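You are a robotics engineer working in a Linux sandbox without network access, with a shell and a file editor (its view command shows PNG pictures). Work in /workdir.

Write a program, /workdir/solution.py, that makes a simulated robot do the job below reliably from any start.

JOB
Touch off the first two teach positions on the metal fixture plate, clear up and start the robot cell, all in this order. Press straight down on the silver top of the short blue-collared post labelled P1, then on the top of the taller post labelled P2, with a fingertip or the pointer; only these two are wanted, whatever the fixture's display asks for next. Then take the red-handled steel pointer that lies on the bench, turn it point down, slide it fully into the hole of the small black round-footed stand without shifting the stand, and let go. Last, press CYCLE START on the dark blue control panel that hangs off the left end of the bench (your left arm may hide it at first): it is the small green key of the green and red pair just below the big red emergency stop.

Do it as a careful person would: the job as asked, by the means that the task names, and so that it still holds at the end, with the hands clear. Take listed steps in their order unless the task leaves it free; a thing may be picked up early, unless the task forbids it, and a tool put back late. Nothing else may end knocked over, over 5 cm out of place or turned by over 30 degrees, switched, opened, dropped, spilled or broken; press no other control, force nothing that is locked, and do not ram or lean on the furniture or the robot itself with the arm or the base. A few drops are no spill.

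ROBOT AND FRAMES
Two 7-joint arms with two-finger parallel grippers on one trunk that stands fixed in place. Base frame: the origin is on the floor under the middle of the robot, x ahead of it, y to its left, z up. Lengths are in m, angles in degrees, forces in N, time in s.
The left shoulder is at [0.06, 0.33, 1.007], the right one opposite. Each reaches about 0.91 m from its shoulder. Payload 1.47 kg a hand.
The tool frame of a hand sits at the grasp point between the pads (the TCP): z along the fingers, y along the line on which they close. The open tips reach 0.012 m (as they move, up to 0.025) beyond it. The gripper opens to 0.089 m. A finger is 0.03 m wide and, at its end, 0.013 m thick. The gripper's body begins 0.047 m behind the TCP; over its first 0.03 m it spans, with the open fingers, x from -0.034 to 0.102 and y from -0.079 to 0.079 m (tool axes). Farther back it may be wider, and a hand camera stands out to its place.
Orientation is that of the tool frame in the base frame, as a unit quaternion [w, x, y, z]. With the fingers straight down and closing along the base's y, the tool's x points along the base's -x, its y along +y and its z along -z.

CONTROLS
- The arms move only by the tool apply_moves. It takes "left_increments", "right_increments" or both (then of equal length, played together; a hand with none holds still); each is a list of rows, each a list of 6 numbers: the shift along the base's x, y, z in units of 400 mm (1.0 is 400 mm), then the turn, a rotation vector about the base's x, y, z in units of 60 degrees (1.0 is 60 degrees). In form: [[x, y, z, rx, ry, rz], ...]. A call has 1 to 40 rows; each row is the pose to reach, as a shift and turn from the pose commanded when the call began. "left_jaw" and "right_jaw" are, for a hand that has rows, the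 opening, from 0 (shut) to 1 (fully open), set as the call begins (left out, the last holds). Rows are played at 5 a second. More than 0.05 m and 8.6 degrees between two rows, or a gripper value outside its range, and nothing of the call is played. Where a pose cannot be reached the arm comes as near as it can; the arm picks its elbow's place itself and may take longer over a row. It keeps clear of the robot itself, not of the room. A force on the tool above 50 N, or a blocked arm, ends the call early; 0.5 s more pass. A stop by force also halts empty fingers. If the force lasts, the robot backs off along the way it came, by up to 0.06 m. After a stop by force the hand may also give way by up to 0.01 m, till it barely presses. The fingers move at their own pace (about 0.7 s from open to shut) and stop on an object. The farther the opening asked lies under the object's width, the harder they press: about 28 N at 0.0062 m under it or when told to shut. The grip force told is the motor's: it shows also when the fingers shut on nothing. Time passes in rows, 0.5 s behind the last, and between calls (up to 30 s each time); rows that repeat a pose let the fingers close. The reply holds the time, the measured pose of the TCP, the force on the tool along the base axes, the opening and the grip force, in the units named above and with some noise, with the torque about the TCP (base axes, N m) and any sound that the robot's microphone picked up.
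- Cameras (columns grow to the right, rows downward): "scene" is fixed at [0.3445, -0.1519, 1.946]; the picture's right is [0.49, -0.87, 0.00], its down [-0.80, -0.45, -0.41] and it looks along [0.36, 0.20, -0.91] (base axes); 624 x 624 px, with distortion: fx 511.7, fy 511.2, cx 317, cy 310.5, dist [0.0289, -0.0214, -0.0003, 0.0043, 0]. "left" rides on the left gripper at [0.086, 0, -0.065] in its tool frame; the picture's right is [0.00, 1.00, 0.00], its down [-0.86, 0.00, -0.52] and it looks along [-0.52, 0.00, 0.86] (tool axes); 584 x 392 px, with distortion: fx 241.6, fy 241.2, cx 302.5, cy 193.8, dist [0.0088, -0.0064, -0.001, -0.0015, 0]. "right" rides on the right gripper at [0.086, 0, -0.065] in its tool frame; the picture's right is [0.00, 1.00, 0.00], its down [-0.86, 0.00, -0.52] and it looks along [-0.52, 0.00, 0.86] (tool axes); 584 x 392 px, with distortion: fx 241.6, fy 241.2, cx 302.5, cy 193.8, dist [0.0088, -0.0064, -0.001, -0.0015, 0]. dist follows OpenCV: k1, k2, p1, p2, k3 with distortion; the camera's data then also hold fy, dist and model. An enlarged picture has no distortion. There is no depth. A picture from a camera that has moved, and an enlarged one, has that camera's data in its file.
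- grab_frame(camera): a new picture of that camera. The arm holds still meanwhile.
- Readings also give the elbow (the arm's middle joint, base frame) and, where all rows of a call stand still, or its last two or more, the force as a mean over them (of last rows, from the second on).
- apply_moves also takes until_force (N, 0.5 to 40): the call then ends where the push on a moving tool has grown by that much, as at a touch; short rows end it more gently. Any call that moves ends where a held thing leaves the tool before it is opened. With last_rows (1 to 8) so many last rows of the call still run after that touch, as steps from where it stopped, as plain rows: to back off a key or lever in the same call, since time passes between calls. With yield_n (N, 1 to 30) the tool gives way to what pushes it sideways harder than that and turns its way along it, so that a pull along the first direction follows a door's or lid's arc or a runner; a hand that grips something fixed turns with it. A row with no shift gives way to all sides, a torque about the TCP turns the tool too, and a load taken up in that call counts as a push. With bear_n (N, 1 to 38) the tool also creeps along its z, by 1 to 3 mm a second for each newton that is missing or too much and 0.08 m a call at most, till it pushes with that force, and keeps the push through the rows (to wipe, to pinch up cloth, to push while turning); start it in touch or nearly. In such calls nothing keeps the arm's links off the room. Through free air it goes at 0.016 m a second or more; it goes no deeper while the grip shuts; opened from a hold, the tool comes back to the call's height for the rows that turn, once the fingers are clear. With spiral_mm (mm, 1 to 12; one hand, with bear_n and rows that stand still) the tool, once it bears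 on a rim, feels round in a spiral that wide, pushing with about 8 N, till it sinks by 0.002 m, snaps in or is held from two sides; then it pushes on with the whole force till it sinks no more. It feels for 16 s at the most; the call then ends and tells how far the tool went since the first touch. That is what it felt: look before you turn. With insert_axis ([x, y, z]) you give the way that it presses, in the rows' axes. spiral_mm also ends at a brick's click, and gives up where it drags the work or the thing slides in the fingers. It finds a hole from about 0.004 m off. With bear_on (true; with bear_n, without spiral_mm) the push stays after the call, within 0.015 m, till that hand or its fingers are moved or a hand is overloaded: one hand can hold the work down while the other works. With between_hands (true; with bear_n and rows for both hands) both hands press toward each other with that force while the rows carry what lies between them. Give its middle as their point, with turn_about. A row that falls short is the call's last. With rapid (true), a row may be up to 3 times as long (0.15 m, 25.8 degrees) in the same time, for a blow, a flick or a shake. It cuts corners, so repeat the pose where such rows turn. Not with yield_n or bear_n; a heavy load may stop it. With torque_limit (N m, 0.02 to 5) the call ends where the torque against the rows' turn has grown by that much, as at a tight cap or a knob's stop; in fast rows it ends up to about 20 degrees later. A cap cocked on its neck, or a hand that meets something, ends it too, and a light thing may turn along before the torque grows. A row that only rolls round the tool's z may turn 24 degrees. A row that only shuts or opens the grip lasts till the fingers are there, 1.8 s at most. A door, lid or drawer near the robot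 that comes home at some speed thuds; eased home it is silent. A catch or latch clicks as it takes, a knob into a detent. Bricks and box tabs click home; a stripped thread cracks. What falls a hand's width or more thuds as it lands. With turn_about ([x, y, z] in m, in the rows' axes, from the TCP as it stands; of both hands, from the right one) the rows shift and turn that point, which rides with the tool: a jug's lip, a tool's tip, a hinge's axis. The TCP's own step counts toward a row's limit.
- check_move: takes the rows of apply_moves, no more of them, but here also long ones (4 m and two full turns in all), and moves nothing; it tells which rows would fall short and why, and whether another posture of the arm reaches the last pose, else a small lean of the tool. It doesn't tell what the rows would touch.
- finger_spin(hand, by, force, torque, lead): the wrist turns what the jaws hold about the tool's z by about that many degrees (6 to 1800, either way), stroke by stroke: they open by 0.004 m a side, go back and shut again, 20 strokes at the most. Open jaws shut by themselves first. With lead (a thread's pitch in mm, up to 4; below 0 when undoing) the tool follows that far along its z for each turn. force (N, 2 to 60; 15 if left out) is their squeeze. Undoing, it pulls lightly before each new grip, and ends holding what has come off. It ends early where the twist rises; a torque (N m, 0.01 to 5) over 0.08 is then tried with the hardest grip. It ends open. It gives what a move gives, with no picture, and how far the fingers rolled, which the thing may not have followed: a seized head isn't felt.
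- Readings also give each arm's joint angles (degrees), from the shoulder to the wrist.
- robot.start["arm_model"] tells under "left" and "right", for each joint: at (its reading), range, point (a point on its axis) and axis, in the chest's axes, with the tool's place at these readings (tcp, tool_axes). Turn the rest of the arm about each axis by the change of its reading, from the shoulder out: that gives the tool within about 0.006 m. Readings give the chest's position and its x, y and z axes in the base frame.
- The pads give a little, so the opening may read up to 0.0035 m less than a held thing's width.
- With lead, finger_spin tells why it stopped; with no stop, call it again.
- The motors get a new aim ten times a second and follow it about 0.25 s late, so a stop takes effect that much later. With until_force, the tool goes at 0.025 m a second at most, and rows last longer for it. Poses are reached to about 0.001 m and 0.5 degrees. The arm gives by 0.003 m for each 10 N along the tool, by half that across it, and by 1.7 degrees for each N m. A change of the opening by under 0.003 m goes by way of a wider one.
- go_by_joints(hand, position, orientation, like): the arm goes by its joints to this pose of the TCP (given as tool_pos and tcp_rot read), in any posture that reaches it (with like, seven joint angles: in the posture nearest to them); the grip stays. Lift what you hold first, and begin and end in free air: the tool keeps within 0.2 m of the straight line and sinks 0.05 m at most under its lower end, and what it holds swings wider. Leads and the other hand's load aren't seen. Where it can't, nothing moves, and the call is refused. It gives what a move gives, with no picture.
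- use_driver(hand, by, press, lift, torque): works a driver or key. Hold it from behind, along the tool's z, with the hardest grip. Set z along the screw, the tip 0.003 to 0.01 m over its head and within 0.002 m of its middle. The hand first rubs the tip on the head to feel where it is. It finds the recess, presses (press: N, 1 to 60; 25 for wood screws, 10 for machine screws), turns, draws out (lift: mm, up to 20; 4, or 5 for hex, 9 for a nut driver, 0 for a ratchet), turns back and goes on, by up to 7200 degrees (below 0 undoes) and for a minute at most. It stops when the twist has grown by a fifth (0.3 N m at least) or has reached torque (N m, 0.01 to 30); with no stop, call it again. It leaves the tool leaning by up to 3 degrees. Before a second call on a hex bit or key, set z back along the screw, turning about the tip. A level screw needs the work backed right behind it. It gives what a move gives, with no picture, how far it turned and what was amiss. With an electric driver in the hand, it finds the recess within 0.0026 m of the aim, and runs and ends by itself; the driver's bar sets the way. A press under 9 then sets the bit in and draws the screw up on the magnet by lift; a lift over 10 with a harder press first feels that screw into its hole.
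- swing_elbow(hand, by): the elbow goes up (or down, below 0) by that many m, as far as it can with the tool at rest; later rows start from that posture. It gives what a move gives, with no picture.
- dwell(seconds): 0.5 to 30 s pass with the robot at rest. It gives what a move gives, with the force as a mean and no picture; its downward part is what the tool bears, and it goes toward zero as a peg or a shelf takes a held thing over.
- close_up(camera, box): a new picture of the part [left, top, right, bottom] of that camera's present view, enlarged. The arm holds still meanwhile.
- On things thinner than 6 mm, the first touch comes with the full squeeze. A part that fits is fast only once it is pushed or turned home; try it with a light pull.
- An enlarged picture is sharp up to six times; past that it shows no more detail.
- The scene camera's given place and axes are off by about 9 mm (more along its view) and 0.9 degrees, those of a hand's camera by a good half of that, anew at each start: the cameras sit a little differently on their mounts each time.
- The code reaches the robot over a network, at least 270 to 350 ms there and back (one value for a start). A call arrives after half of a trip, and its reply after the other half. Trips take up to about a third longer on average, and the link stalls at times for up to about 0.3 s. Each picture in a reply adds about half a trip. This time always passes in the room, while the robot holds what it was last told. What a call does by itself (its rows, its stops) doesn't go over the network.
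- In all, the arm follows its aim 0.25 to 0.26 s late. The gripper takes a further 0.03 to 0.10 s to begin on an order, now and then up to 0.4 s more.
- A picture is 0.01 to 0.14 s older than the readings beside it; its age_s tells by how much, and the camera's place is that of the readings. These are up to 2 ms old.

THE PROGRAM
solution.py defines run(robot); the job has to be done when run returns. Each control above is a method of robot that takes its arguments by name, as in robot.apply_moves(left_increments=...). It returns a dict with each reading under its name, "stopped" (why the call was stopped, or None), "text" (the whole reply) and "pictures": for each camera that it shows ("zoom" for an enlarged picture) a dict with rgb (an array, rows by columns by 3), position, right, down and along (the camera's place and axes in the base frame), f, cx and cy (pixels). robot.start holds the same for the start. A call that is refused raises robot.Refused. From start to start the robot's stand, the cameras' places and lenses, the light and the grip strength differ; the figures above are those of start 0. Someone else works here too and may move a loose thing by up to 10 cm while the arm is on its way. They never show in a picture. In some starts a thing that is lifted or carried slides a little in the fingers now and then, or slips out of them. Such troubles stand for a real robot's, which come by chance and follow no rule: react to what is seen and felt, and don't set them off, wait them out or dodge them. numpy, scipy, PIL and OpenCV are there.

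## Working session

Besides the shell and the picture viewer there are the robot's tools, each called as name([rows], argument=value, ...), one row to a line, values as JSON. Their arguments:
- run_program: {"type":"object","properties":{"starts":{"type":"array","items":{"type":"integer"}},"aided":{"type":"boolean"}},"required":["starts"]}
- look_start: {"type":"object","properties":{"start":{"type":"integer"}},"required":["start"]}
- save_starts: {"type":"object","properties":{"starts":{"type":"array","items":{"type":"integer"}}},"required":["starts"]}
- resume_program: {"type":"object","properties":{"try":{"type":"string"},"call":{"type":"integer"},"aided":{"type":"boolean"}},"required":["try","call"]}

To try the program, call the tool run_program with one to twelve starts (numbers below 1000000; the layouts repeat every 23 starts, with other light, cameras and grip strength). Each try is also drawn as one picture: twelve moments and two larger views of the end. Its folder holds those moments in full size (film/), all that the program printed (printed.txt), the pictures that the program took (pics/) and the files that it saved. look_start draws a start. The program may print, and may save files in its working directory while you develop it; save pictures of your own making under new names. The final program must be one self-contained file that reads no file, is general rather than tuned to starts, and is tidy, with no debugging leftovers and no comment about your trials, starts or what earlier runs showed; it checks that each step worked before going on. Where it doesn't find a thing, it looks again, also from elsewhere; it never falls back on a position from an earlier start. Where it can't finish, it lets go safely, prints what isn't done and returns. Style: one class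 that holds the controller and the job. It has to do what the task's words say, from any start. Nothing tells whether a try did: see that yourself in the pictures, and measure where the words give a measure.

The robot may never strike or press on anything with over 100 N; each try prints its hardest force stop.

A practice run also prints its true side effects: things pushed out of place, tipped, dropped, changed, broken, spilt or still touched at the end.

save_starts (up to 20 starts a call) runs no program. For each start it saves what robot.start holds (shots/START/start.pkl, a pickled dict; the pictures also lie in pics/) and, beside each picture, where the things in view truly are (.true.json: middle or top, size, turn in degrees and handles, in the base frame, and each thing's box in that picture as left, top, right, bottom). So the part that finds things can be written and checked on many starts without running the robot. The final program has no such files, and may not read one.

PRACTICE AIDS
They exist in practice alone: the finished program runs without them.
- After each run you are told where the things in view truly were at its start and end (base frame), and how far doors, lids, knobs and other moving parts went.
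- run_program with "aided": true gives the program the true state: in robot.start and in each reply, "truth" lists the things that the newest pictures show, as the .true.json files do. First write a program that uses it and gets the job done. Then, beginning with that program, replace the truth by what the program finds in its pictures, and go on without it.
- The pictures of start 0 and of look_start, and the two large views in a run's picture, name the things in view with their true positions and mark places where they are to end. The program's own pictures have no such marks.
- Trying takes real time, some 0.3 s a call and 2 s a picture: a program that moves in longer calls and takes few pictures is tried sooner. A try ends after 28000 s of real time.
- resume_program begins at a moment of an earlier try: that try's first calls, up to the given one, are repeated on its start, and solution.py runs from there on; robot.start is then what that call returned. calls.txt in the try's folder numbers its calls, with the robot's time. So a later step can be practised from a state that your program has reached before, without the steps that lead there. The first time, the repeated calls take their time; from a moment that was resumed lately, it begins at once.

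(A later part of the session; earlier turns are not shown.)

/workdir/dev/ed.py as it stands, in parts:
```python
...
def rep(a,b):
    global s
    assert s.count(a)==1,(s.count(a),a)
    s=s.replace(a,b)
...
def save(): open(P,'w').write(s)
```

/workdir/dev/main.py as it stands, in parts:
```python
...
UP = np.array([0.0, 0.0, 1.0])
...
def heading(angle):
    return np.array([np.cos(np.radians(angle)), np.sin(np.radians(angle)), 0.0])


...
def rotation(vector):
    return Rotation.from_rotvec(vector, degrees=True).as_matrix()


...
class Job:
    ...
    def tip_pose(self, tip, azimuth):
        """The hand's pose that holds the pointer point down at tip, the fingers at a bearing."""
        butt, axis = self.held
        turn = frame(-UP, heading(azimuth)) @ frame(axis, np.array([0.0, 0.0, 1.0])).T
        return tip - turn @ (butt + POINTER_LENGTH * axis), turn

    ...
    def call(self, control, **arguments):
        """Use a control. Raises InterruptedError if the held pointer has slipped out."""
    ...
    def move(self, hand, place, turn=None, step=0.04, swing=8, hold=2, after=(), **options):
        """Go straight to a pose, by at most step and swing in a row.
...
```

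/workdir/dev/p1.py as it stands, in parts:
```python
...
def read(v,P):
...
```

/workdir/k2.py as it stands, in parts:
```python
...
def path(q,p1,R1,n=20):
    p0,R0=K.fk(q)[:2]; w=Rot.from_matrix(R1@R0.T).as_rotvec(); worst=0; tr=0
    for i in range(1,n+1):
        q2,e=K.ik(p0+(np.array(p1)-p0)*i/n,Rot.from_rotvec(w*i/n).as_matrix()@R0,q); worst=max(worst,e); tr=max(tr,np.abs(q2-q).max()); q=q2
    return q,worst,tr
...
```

```bash
cd /workdir && sed -n 780,1200p dev/main.py
```

```text
        return False

    def in_reach(self, hand, poses):
        rows = [np.zeros(6)]
        for pose in poses:
            row = self.increment(hand, *pose)
            other = np.r_[row[:3], row[3:] * (1 - 6 / max(np.linalg.norm(row[3:]), 1e-6))]
            rows.append(min(row, other, key=lambda option: np.linalg.norm(option - rows[-1])))
        reply = self.robot.check_move(**{hand + '_increments': [row.tolist() for row in rows[1:]]})
        return 'fall short' not in reply['text']

    def follow(self, hand, route):
        pace = dict(step=0.025, swing=5) if hand == 'right' and self.held is not None else {}
        for pose in route + [route[-1]] * 2:
            error = self.increment(hand, *pose)
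            if np.linalg.norm(error[:3]) < 0.004 / 0.4 and np.linalg.norm(error[3:]) < 1.5 / 60:
                continue
            if self.move(hand, *pose, **pace)['stopped']:
                return False
        return np.linalg.norm(self.pose(hand)[0] - route[-1][0]) < 0.006

    def hand_points(self, hand):
        """Points on the surface of a hand and of what it holds, in its tool frame."""
        opening = self.state[hand + '_gripper_width'] / FULL_OPENING
        points = list(product(*CAMERA_BRACKET))
        for z in np.r_[np.linspace(-0.28, -0.12, 7), np.linspace(-0.1, 0.024, 12)]:
            low, high, shut, wide = [np.interp(z, HAND_SECTIONS[:, 0], column)
                                     for column in HAND_SECTIONS.T[1:]]
            half = shut + opening * (wide - shut)
            points += product((low, high), np.linspace(-half, half, 7), (z,))
            points += product(np.linspace(low, high, 5)[1:-1], (-half, half), (z,))
        if hand == 'right' and self.held is not None:
            points += [self.held[0] + along * self.held[1]
                       for along in np.linspace(0, POINTER_LENGTH, 12)]
        return np.array(points)

    def clearance(self, hand, poses, floor=None):
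        """The least gap between a hand at these poses and the bench, fixture and stand.

        The fingertips may come near whatever lies wholly below the height floor.
        """
        if self.tops is None:
            return np.inf
        local = self.hand_points(hand)
        points = np.array([place + local @ turn.T for place, turn in poses])
        points = (points - self.tops[0]) @ self.fixture
        level = self.bench - self.tops[0][2]
        solids = [*FIXTURE, (0, 0, level - 1, level, 2, 2, 0)]
        if self.stand is not None:
            x, y, _ = (self.stand - self.tops[0]) @ self.fixture
            solids += [(x, y, level, level + piece[-1][0], 0, 0, piece[0][1]) for piece in STAND]
        least = np.inf
        for x, y, bottom, top, half_x, half_y, rounding in solids:
            beneath = floor is not None and top + self.tops[0][2] < floor
            some = points[:, local[:, 2] < -0.01] if beneath else points
            aside = np.linalg.norm(np.maximum(np.abs(some[..., :2] - (x, y)) - (half_x, half_y), 0),
                                   axis=-1) - rounding
            above = np.maximum(bottom - some[..., 2], some[..., 2] - top)
            least = min(least, np.hypot(np.maximum(aside, 0), np.maximum(above, 0)).min())
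        return least

    # ---------------------------------------------------------------- taking pictures

    def looks(self, hand, poses, here_first=False):
        """Pictures from each of these poses that the hand can get to."""
        if here_first:
            yield self.picture(hand)
        for place, turn in poses:
            if self.travel(hand, place, hand_turn(*turn)):
                yield self.picture(hand)

    def make_view(self, hand, picture):
        """A picture without distortion, with its camera where the calibration puts it."""
        rgb, f = np.asarray(picture['rgb']), picture['f']
        if np.any(picture.get('dist')):
            given = np.array([[f, 0, picture['cx']], [0, picture.get('fy', f), picture['cy']],
                              [0, 0, 1]])
            square = given.copy()
            square[1, 1] = f
            rgb = cv2.undistort(rgb, given, np.array(picture['dist']), None, square)
        axes = np.column_stack([picture['right'], picture['down'], picture['along']])
        view = SimpleNamespace(rgb=np.float32(rgb), f=f, place=np.array(picture['position']),
                               axes=Rotation.from_matrix(axes).as_matrix(),
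                               centre=np.array([picture['cx'], picture['cy']]))
        return self.remounted(view, self.mount[hand])

    @staticmethod
    def remounted(view, mount):
        moved = SimpleNamespace(**vars(view))
        moved.place, moved.axes = view.place + view.axes @ mount[:3], view.axes @ rotation(mount[3:])
        return moved

    def camera(self, hand):
        """The geometry of a hand's camera as it stands now."""
        place, turn = self.pose(hand)
        lens = SimpleNamespace(**vars(self.lens[hand]))
        lens.place, lens.axes = place + turn @ lens.place, turn @ lens.axes
        return self.remounted(lens, self.mount[hand])

    def picture(self, hand):
        view = self.make_view(hand, self.call('grab_frame', camera=hand)['pictures'][hand])
        if hand == 'right' and self.held is None:
            self.overviews.append(view)
        return view

    def close_up(self, hand, pixels, margin):
        """An enlarged picture that takes in these pixels with a margin."""
        size = np.array(self.lens[hand].rgb.shape[1::-1])
        pixels = np.clip(pixels, 0, size)
        low, high = pixels.min(0) - margin, pixels.max(0) + margin
        half = size * np.clip(((high - low) / size).max(), 1 / 6, 1) / 2
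        middle = np.clip((low + high) / 2, half, size - half)
        box = [int(round(edge)) for edge in np.r_[middle - half, middle + half]]
        return self.make_view(hand, self.call('close_up', camera=hand, box=box)['pictures']['zoom'])

    def close_up_of(self, hand, points, margin):
        return self.close_up(hand, project(self.camera(hand), points), margin)

    def calibrate(self, hand, sights, points, range_error):
        """Adjust the camera's mount and the sighted points together. None if they disagree.

        A sight is a view, the index of a point, and where that view alone puts the point.
        """
        if any(sum(sight[1] == index for sight in sights) < 3 for index in range(len(points))):
            return None

        def misfit(x):
            errors = [x[:3] / 0.005, x[3:6] / 0.6, x[6:7] / 0.05]
            for view, index, alone in sights:
                point, moved = x[7 + 3 * index:10 + 3 * index], self.remounted(view, x[:6])
                distance = np.linalg.norm(point - moved.place)
                errors.append((project(moved, point) - project(view, alone))
                              * distance / view.f / 0.0002)
                errors.append([(distance / np.linalg.norm(alone - view.place) - 1 - x[6])
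                               / range_error])
            return np.concatenate(errors)

        result = least_squares(misfit, np.r_[np.zeros(7), np.ravel(points)], x_scale='jac')
        if np.sqrt(np.mean(result.fun ** 2)) > 4:
            return None
        self.mount[hand] = self.mount[hand] + result.x[:6]
        return result.x[7:].reshape(-1, 3)

    # ---------------------------------------------------------------- reading pictures

    @staticmethod
    def channels(view):
        return cv2.GaussianBlur(view.rgb, (0, 0), 0.7).transpose(2, 0, 1)

    def redness(self, view):
        red, green, _ = self.channels(view)
        return np.clip(((red - green) / (red + green + 12) - 0.2) / 0.25, 0, 1)

    def blue_spots(self, view):
        red, _, blue = self.channels(view)
        blueness = np.uint8(100 + 100 * (blue - red) / (blue + red + 20))
        return blueness > np.maximum(cv2.medianBlur(blueness, 21) + 10, 116)

    def wood(self, view):
        red, green, blue = self.channels(view)
        warmth = (red - blue) / (red + blue + 10)
        return (red > green) & (green > blue) & (red > 50) & (warmth > 0.1) & (warmth < 0.45)

    def darkness(self, view):
        """1 on black things, 0 on what is nearly as bright as the bench."""
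        red, wood = self.channels(view)[0], self.wood(view)
        bench = np.median(red[wood]) if wood.any() else 120
        return np.clip((0.7 - red / bench) / 0.4, 0, 1)

    @staticmethod
    def on_level(view, pixels, height):
        ways = rays(view, pixels)
        return view.place + ways * (height - view.place[2]) / np.minimum(ways[..., 2:], -1e-3)

    def rings(self, view):
        """The middles of the rings engraved on the posts' tops, ranged by their size."""
        grey = self.channels(view).mean(0)
        ground = cv2.morphologyEx(grey, cv2.MORPH_CLOSE,
                                  cv2.getStructuringElement(cv2.MORPH_ELLIPSE, (11, 11)))
        ink = 1 - grey / (ground + 1)
        tops = []
        for blob in [blob for level in (0.12, 0.2, 0.3) for blob in blobs(ink > level, 80, 8000)]:
            ways = rays(view, blob)
            if ways[:, 2].max() > -0.2:
                continue
            flat, weight = ways[:, :2] / -ways[:, 2:], ink[blob[:, 1], blob[:, 0]]
            terms = np.linalg.lstsq(np.c_[2 * flat, np.ones(len(flat))] * weight[:, None],
                                    (flat ** 2).sum(1) * weight, rcond=None)[0]
            middle = terms[:2]
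            radius = np.sqrt(terms[2] + middle @ middle)
            sectors = np.unique(np.floor(np.arctan2(*(flat - middle).T) * 12 / np.pi))
            if np.linalg.norm(flat - middle, axis=1).std() < 0.05 * radius and len(sectors) >= 20:
                top = view.place + np.r_[middle, -1] * RING_RADIUS / radius
                if all(np.linalg.norm(project(view, top) - project(view, other)) > 10
                       for other in tops):
                    tops.append(top)
        return tops

    @staticmethod
    def signature(image):
        small = cv2.resize(np.float32(image), (16, 24), interpolation=cv2.INTER_AREA)
        small = cv2.GaussianBlur(small, (0, 0), 0.7).ravel()
        return unit(small - small.mean() + 1e-9)

    def draw_digit(self, strokes):
        lines = [np.int32(np.array(stroke) * (64, 96)) for stroke in strokes]
        return self.signature(cv2.polylines(np.zeros((96, 64), np.uint8), lines, False, 255, 15))

    def read_label(self, view, top):
        """The digit after the P inside the ring on a post's top, or None."""
        across, down = np.meshgrid(*[np.linspace(-1, 1, 97)] * 2)
        inside = np.hypot(across, down) < 0.88
        best = (0.75, None)
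        for angle in range(-40, 41, 10):
            points = top + RING_RADIUS * (across[..., None] * heading(angle - 90)
                                          - down[..., None] * heading(angle))
            patch = sample(view.rgb.mean(2), project(view, points))
            dark, bright = np.percentile(patch[inside], [4, 60])
            ink = np.clip((bright - patch) / (bright - dark + 1e-6), 0, 1) * inside
            letters = blobs(ink > 0.5, 100, 3000)
            if len(letters) == 2:
                last = max(letters, key=lambda letter: letter[:, 0].mean())
                (left, upper), (right, lower) = last.min(0), last.max(0) + 1
                seen = self.signature(ink[upper:lower, left:right])
                best = max(best, *[(seen @ drawn, digit) for digit, drawn in self.digits.items()],
                           key=lambda match: match[0])
        return best[1]

    @staticmethod
    def outline(view, shape, body):
        """Points of a turned part on its outline (in its own axes), and their normals in view."""
        origin, axes = body
        angles = np.linspace(0, 2 * np.pi, 96, endpoint=False)
        circle = np.c_[np.cos(angles), np.sin(angles), 0 * angles]
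        hulls, edges = [], []
        for piece in shape:
            local = np.concatenate([radius * circle + along * UP for along, radius in piece])
            pixels = project(view, origin + local @ axes.T)
            corners = cv2.convexHull(np.float32(pixels), returnPoints=False).ravel()
            corners = np.r_[corners, corners[0]]
            sides = np.diff(pixels[corners], axis=0)
            arc = np.r_[0, np.cumsum(np.linalg.norm(sides, axis=1))]
            marks = np.linspace(0, arc[-1], int(np.clip(arc[-1] / 4, 40, 300)), endpoint=False)
            points = np.column_stack([np.interp(marks, arc, column) for column in local[corners].T])
            normals = unit(sides[np.searchsorted(arc, marks, 'right') - 1, ::-1] * (1, -1))
            hulls.append(np.float32(pixels[corners]))
            edges.append((points, normals))
        for index, (points, normals) in enumerate(edges):
            outside = project(view, origin + points @ axes.T) + normals
            free = [all(cv2.pointPolygonTest(hull, tuple(map(float, pixel)), False) < 0
                        for hull in hulls[:index] + hulls[index + 1:]) for pixel in outside]
            edges[index] = points[free], normals[free]
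        if shape is POINTER:
            facing = circle[circle @ unit((view.place - origin) @ axes * (1, 1, 0)) > 0.6][::2]
            seam = 0.0085 * facing + HANDLE_LENGTH * UP
            onward = np.diff(project(view, origin + np.array([seam, seam + 0.001 * UP]) @ axes.T),
                             axis=0)[0]
            edges.append((seam, unit(onward)))
        points, normals = [np.concatenate(column) for column in zip(*edges)]
        seen = in_picture(view, project(view, origin + points @ axes.T))
        return points[seen], normals[seen]

    def edges_near(self, view, shape, body, image, reach):
        """For each point of the outline, the strongest edge within reach along its normal.

        In a colour image any edge counts, in a grey one only a fall from inside to outside.
        """
        points, normals = self.outline(view, shape, body)
        if not len(points):
            return points, normals, np.zeros(0), np.zeros(0, bool)
        offsets = np.arange(-reach - 1, reach + 1.01, 0.5)
        pixels = project(view, body[0] + points @ body[1].T)
        profile = sample(image, pixels[:, None] + offsets[:, None] * normals[:, None])
        fall, offsets = profile[:, :-4] - profile[:, 4:], offsets[2:-2]
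        fall = np.linalg.norm(fall, axis=2) / 60 if image.ndim == 3 else fall
        peak, where = fall.max(1, keepdims=True), offsets[fall.argmax(1), None]
        weight = (np.maximum(fall - peak / 2, 0) + 1e-9) * (np.abs(offsets - where) < 2.1)
        return points, normals, weight @ offsets / weight.sum(1), peak[:, 0] > 0.2

    def fit(self, views, shape, guess, spread, reaches, tint):
        """Move a turned part until its outline lies on the edges in the views.

        spread is how far it may shift along, and turn about, its own axes (0 holds it fast).
        Far searches go by tint, the part's colour; near ones by any edge.
        """
        def placed(x):
            x = x * spread
            return guess[0] + guess[1] @ x[:3], guess[1] @ rotation((x[3], x[4], 0))

        def misfit(x):
            origin, axes = placed(x)
            return np.concatenate([x] + [((project(view, origin + points @ axes.T) - found)
                                          * normals).sum(1)
                                         for view, points, normals, found in matches])

        x = np.zeros(5)
        tints = [tint(view) for view in views]
        for reach in reaches:
            matches, body = [], placed(x)
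            for view, tinted in zip(views, tints):
                points, normals, offsets, strong = self.edges_near(
                    view, shape, body, tinted if reach > 5 else view.rgb, reach)
                found = project(view, body[0] + points @ body[1].T) + offsets[:, None] * normals
                matches.append((view, points[strong], normals[strong], found[strong]))
            x = least_squares(misfit, x, loss='cauchy', f_scale=max(0.5, reach / 4), max_nfev=25).x
        return placed(x)

    def support(self, view, shape, body, tint):
        """The share of the outline with the part's colour just inside it and not outside."""
        _, _, _, strong = self.edges_near(view, shape, body, tint(view), 2)
        return strong.sum() / max(len(strong), 40)

    def edge_support(self, views, shape, body):
        """The share of the outline that lies right on an edge."""
        hits = []
        for view in views:
            _, _, offsets, strong = self.edges_near(view, shape, body, view.rgb, 3)
            hits += list(strong & (np.abs(offsets) < 1))
        return sum(hits) / max(len(hits), 40)


def run(robot):
    Job(robot).run()
```

```bash
cd /workdir && cp dev/main.py dev/main_v4.py && cat dev/ed.py && python3 - <<'E'
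import ast,collections
src=open('dev/main.py').read()
t=ast.parse(src)
names=collections.Counter()
for n in ast.walk(t):
    if isinstance(n,ast.Name) and isinstance(n.ctx,ast.Load): names[n.id]+=1
    if isinstance(n,ast.Attribute) and isinstance(n.ctx,ast.Load): names[n.attr]+=1
for n in ast.walk(t):
    if isinstance(n,ast.FunctionDef):
        if not names[n.name]: print('unused def',n.name)
        st={m.id for m in ast.walk(n) if isinstance(m,ast.Name) and isinstance(m.ctx,ast.Store)}|{a.arg for a in n.args.args}
        ld={m.id for m in ast.walk(n) if isinstance(m,ast.Name) and isinstance(m.ctx,ast.Load)}
        if st-ld-{'_','self'}: print(n.name,st-ld-{'_','self'})
for n in t.body:
    if isinstance(n,ast.Assign):
        for m in ast.walk(n.targets[0]):
            if isinstance(m,ast.Name) and not names[m.id]: print('unused',m.id)
E
cut -c1-170 runs/027_start316/trace.txt | head -150
```

```text
P='/workdir/dev/main.py'
s=open(P).read()
def rep(a,b):
    global s
    assert s.count(a)==1,(s.count(a),a)
    s=s.replace(a,b)
def cut(a,b,new):
    """replace from the start of a up to the start of b"""
    global s
    assert s.count(a)==1,(s.count(a),a); i=s.index(a); j=s.index(b,i); s=s[:i]+new+s[j:]
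def save(): open(P,'w').write(s)
unused def __init__
#1 t2 apply_moves r [0.2628, -0.1833, 1.3084] F[0.5, -0.6, 0.5] w0.0 el1.30 j7 -138
#2 t5 apply_moves l [0.3157, 0.0552, 1.2774] F[0.6, 0.4, -0.1] w0.0001 el1.30 j7 -134
travel left (0.55,0.42,1.15) R(-15,90,-15)
 =in_reach True
 #3 t8 apply_moves l [0.3929, 0.1778, 1.2338] F[-0.9, -0.3, 0.0] w0.0001 el1.27 j7 -98
 #4 t11 apply_moves l [0.4729, 0.2979, 1.1932] F[0.5, 1.0, 0.2] w0.0001 el1.24 j7 -73
 #5 t14 apply_moves l [0.5496, 0.4192, 1.1507] F[-0.6, 0.5, -0.9] w0.0001 el1.13 j7 -77
=travel True
#6 t14 grab_frame
find_posts 
 travel right (0.43,-0.2,1.24) R(0,45,0)
  =in_reach True
  #7 t18 apply_moves r [0.3179, -0.189, 1.2864] F[-0.2, -0.3, -0.2] w0.0 el1.28 j7 -86
  #8 t20 apply_moves r [0.3751, -0.1945, 1.2617] F[0.1, -0.1, 0.1] w0.0 el1.27 j7 -34
  #9 t23 apply_moves r [0.4295, -0.1994, 1.2399] F[-0.3, 0.4, -0.5] w0.0 el1.25 j7 17
 =travel True
 #10 t23 grab_frame
 #11 t23 close_up
 =read_label 3
 #12 t23 close_up
 =read_label 5
 #13 t23 close_up
 =read_label 2
 #14 t23 close_up
 =read_label 2
 #15 t23 close_up
 =read_label 6
 #16 t23 close_up
 =read_label 4
 #17 t23 close_up
 #18 t23 close_up
 #19 t23 close_up
 #20 t23 close_up
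 #21 t23 close_up
 #22 t23 close_up
 #23 t23 close_up
 travel right (0.43,-0.36,1.24) R(0,45,0)
  =in_reach True
  #24 t35 apply_moves r [0.4303, -0.3601, 1.2396] F[0.1, -0.3, 0.4] w0.0 el1.24 j7 -2
 =travel True
 #25 t35 grab_frame
 #26 t35 close_up
 =read_label 5
 #27 t35 close_up
 =read_label 3
 #28 t35 close_up
 =read_label 1
 measure_posts [0.5981, -0.2406, 0.9271] [0.7369, -0.2513, 1.0297]
  travel right [0.5575, -0.256, 1.1797] R(-70,25,0)
   =in_reach True
   #29 t41 apply_moves r [0.4941, -0.3079, 1.21] F[0.7, -0.6, -0.2] w0.0 el1.28 j7 35
   #30 t43 apply_moves r [0.5574, -0.2556, 1.1807] F[-1.1, 0.3, 0.2] w0.0 el1.30 j7 76
  =travel True
  #31 t43 close_up
  #32 t43 close_up
  travel right [0.5375, -0.216, 1.1797] R(60,40,20)
   =in_reach True
   #33 t48 apply_moves r [0.5476, -0.2373, 1.1802] F[-0.1, -0.6, 0.7] w0.0 el1.30 j7 11
   #34 t51 apply_moves r [0.5365, -0.216, 1.1794] F[-0.5, -0.5, -0.3] w0.0 el1.29 j7 -52
  =travel True
  #35 t51 close_up
  #36 t51 close_up
  travel right [0.6075, -0.201, 1.1797] R(130,10,-30)
   =in_reach True
   #37 t55 apply_moves r [0.5733, -0.2078, 1.1797] F[-0.2, 0.4, 0.1] w0.0 el1.30 j7 -80
   #38 t58 apply_moves r [0.6068, -0.2004, 1.1796] F[-0.4, 0.2, 0.1] w0.0 el1.27 j7 -115
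  =travel True
  #39 t58 close_up
  #40 t58 close_up
  travel right [0.5575, -0.246, 1.1797] R(90,25,0)
   =in_reach True
   #41 t62 apply_moves r [0.5566, -0.2467, 1.1803] F[0.5, 0.1, 0.4] w0.0 el1.30 j7 -77
  =travel True
  #42 t62 close_up
  #43 t62 close_up
  calibrate right ((view31,0,[0.5945, -0.243, 0.9239]),(view32,1,[0.7346, -0.2531, 1.0256]),(view35,0,[0.5968, -0.2381, 0.9248]),(view36,1,[0.7368, -0.2484, 1.026
  =calibrate [[0.5951, -0.2396, 0.9242], [0.7346, -0.2495, 1.0241]]
 =measure_posts True
  stand None held None tops [[0.5951, -0.2396, 0.9242], [0.7346, -0.2495, 1.0241]] mount ([0.0, 0.0, 0.0, 0.0, 0.0, 0.0],[-0.002, -0.0009, 0.0039, -0.5525, 0.1314, -0.051
touch_off 0
 travel right [0.5951, -0.2396, 0.9886] R(90,0,0)
  =in_reach True
  #44 t66 apply_moves r [0.5963, -0.2393, 0.9863] F[1.0, 0.6, -0.6] w0.0 el1.28 j7 -81
 =travel True
 press right [0.5951, -0.2396, 0.9486] [-0.0, -0.0, -1.0] 0.005
  #45 t68 apply_moves r [0.5945, -0.2397, 0.9647] F[-0.4, 0.4, -0.4] w0.0 el1.28 j7 -81
  #46 t73 apply_moves r [0.5958, -0.2394, 0.9444] F[-0.1, -0.7, 3.9] w0.0 el1.28 j7 -81 <click>
  #47 t75 apply_moves r [0.5953, -0.2396, 0.9876] F[0.2, 0.2, 0.8] w0.0 el1.28 j7 -80
 =press True
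 travel right [0.4951, -0.2396, 1.0642] R(90,25,0)
  =in_reach True
  #48 t78 apply_moves r [0.4939, -0.2383, 1.0619] F[0.2, 0.5, -0.3] w0.0 el1.29 j7 -71
 =travel True
 collar_lit [0.5951, -0.2396, 0.9242]
  #49 t78 close_up
 =collar_lit True
touch_off 1
 travel right [0.7346, -0.2495, 1.0885] R(90,0,0)
  =in_reach False
  =in_reach False
  =in_reach False
 =travel False
 travel right [0.7304, -0.2495, 1.0881] R(90,10,0)
  =in_reach True
  #50 t82 apply_moves r [0.7313, -0.2501, 1.0901] F[-0.5, 0.4, 0.1] w0.0 el1.20 j7 -84
 =travel True
 press right [0.7304, -0.2495, 1.0481] [-0.0, -0.0, -1.0] 0.005
  #51 t84 apply_moves r [0.7302, -0.2501, 1.062] F[-0.2, -0.2, 0.6] w0.0 el1.21 j7 -84
  #52 t90 apply_moves r [0.7301, -0.2501, 1.0449] F[-1.1, -1.1, 5.0] w0.0 el1.22 j7 -84 <click>
  #53 t92 apply_moves r [0.7307, -0.2495, 1.0843] F[0.1, -0.2, 0.3] w0.0 el1.20 j7 -84
 =press True
 travel right [0.6346, -0.2495, 1.1641] R(90,25,0)
  =in_reach True
  #54 t94 apply_moves r [0.6353, -0.2492, 1.1646] F[-0.5, -0.5, -0.3] w0.0 el1.30 j7 -79
 =travel True
 collar_lit [0.7346, -0.2495, 1.0241]
  #55 t94 close_up
 =collar_lit True
stow_pointer 
 find_stand 
  travel right (0.42,-0.2,1.18) R(0,32,0)
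   =in_reach True
   #56 t98 apply_moves r [0.5268, -0.2247, 1.1733] F[-1.0, -0.1, -0.7] w0.0 el1.30 j7 -27
   #57 t100 apply_moves r [0.4192, -0.2004, 1.1788] F[-0.1, -0.1, -0.6] w0.0 el1.26 j7 19
  =travel True
  #58 t100 grab_frame
  measure_stand [0.5981, -0.1012, 0.8492]
   #59 t100 close_up
   =support 1
  =measure_stand True
   stand [0.6006, -0.0993, 0.8476] held None tops [[0.5951, -0.2396, 0.9242], [0.7346, -0.2495, 1.0241]] mount ([0.0, 0.0, 0.0, 0.0, 0.0, 0.0],[-0.002, -0.0009, 0.0039, -
 #60 t104 apply_moves r [0.4193, -0.2004, 1.1789] F[-0.3, -0.1, 0.3] w0.036 el1.26 j7 19
 find_pointer 
  #61 t104 grab_frame
  spot_pointer view61
   #62 t104 close_up
   =support 0.9245
   =support 0.9333
  =spot_pointer ([0.4307, -0.3144, 0.8581],[-0.0016, 1.0, -0.0])
 =find_pointer ([0.4307, -0.3144, 0.8581],[-0.0016, 1.0, -0.0])
 pick_up ([0.4307, -0.3144, 0.8581],[-0.0016, 1.0, -0.0])
  approach ([0.4307, -0.3144, 0.8581],[-0.0016, 1.0, -0.0])
   travel right [0.4306, -0.2764, 0.9275] R(90,40,90)
    =in_reach True
    #63 t108 apply_moves r [0.4257, -0.2387, 1.0551] F[-0.7, 0.2, -0.1] w0.036 el1.27 j7 -39
    #64 t111 apply_moves r [0.4303, -0.275, 0.9269] F[0.0, 0.0, -0.3] w0.036 el1.28 j7 -109
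   =travel True
  =approach (40,1,0.038)
  #65 t111 grab_frame
  spot_pointer view65
```

```bash
cd /workdir && python3 - <<'E'
import sys
sys.path[:0]=['dev']
import ed
from ed import rep, save
rep("""        ends = [guess + 0.045 * heading(a) + z * UP for a, z in product((0, 90, 180, 270), (0, 0.05))]
""","""        ends = [guess + 0.045 * heading(angle) + height * UP
                for angle, height in product((0, 90, 180, 270), (0, 0.05))]
""")
rep("""            propped = bool(scores[1] > scores[0] + 0.15 and 0 < heights.min() and heights.max() < 0.06)
""","""            propped = bool(scores[1] > scores[0] + 0.15
                           and 0 < heights.min() and heights.max() < 0.06)
""")
rep("""            self.move('right', *self.tip_pose(mouth - back * heading(azimuth) + 0.015 * UP, azimuth),
                      step=0.015, swing=4)
""","""            pose = self.tip_pose(mouth - back * heading(azimuth) + 0.015 * UP, azimuth)
            self.move('right', *pose, step=0.015, swing=4)
""")
rep("""            if abs(area / (np.pi * sizes[0] * sizes[1] / 4) - 1) > 0.05 or sizes[0] < 0.5 * sizes[1]:
""","""            filled = area / (np.pi * sizes[0] * sizes[1] / 4)
            if abs(filled - 1) > 0.05 or sizes[0] < 0.5 * sizes[1]:
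""")
rep("""        return np.array(self.state[hand + '_tool_pos']), Rotation.from_quat([x, y, z, w]).as_matrix()
""","""        turn = Rotation.from_quat([x, y, z, w]).as_matrix()
        return np.array(self.state[hand + '_tool_pos']), turn
""")
rep("""        return self.call('apply_moves', **{hand + '_increments': np.array(rows).tolist()}, **options)
""","""        options[hand + '_increments'] = np.array(rows).tolist()
        return self.call('apply_moves', **options)
""")
rep("""            self.call('apply_moves', **{hand + '_increments': [[0.0] * 6] * 5, hand + '_jaw': opening})
""","""            rest = [[0.0] * 6] * 5
            self.call('apply_moves', **{hand + '_increments': rest, hand + '_jaw': opening})
""")
rep("""        moved.place, moved.axes = view.place + view.axes @ mount[:3], view.axes @ rotation(mount[3:])
""","""        moved.place = view.place + view.axes @ mount[:3]
        moved.axes = view.axes @ rotation(mount[3:])
""")
save()
E
awk 'length>100' dev/main.py; python3 -m py_compile dev/main.py && cp dev/main.py solution.py && grep -nE "open\(|pickle|truth|import " solution.py
```

```text
7:from contextlib import suppress
8:from itertools import product
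9:from types import SimpleNamespace
11:import cv2
12:import numpy as np
13:from scipy.optimize import least_squares
14:from scipy.spatial.transform import Rotation
```

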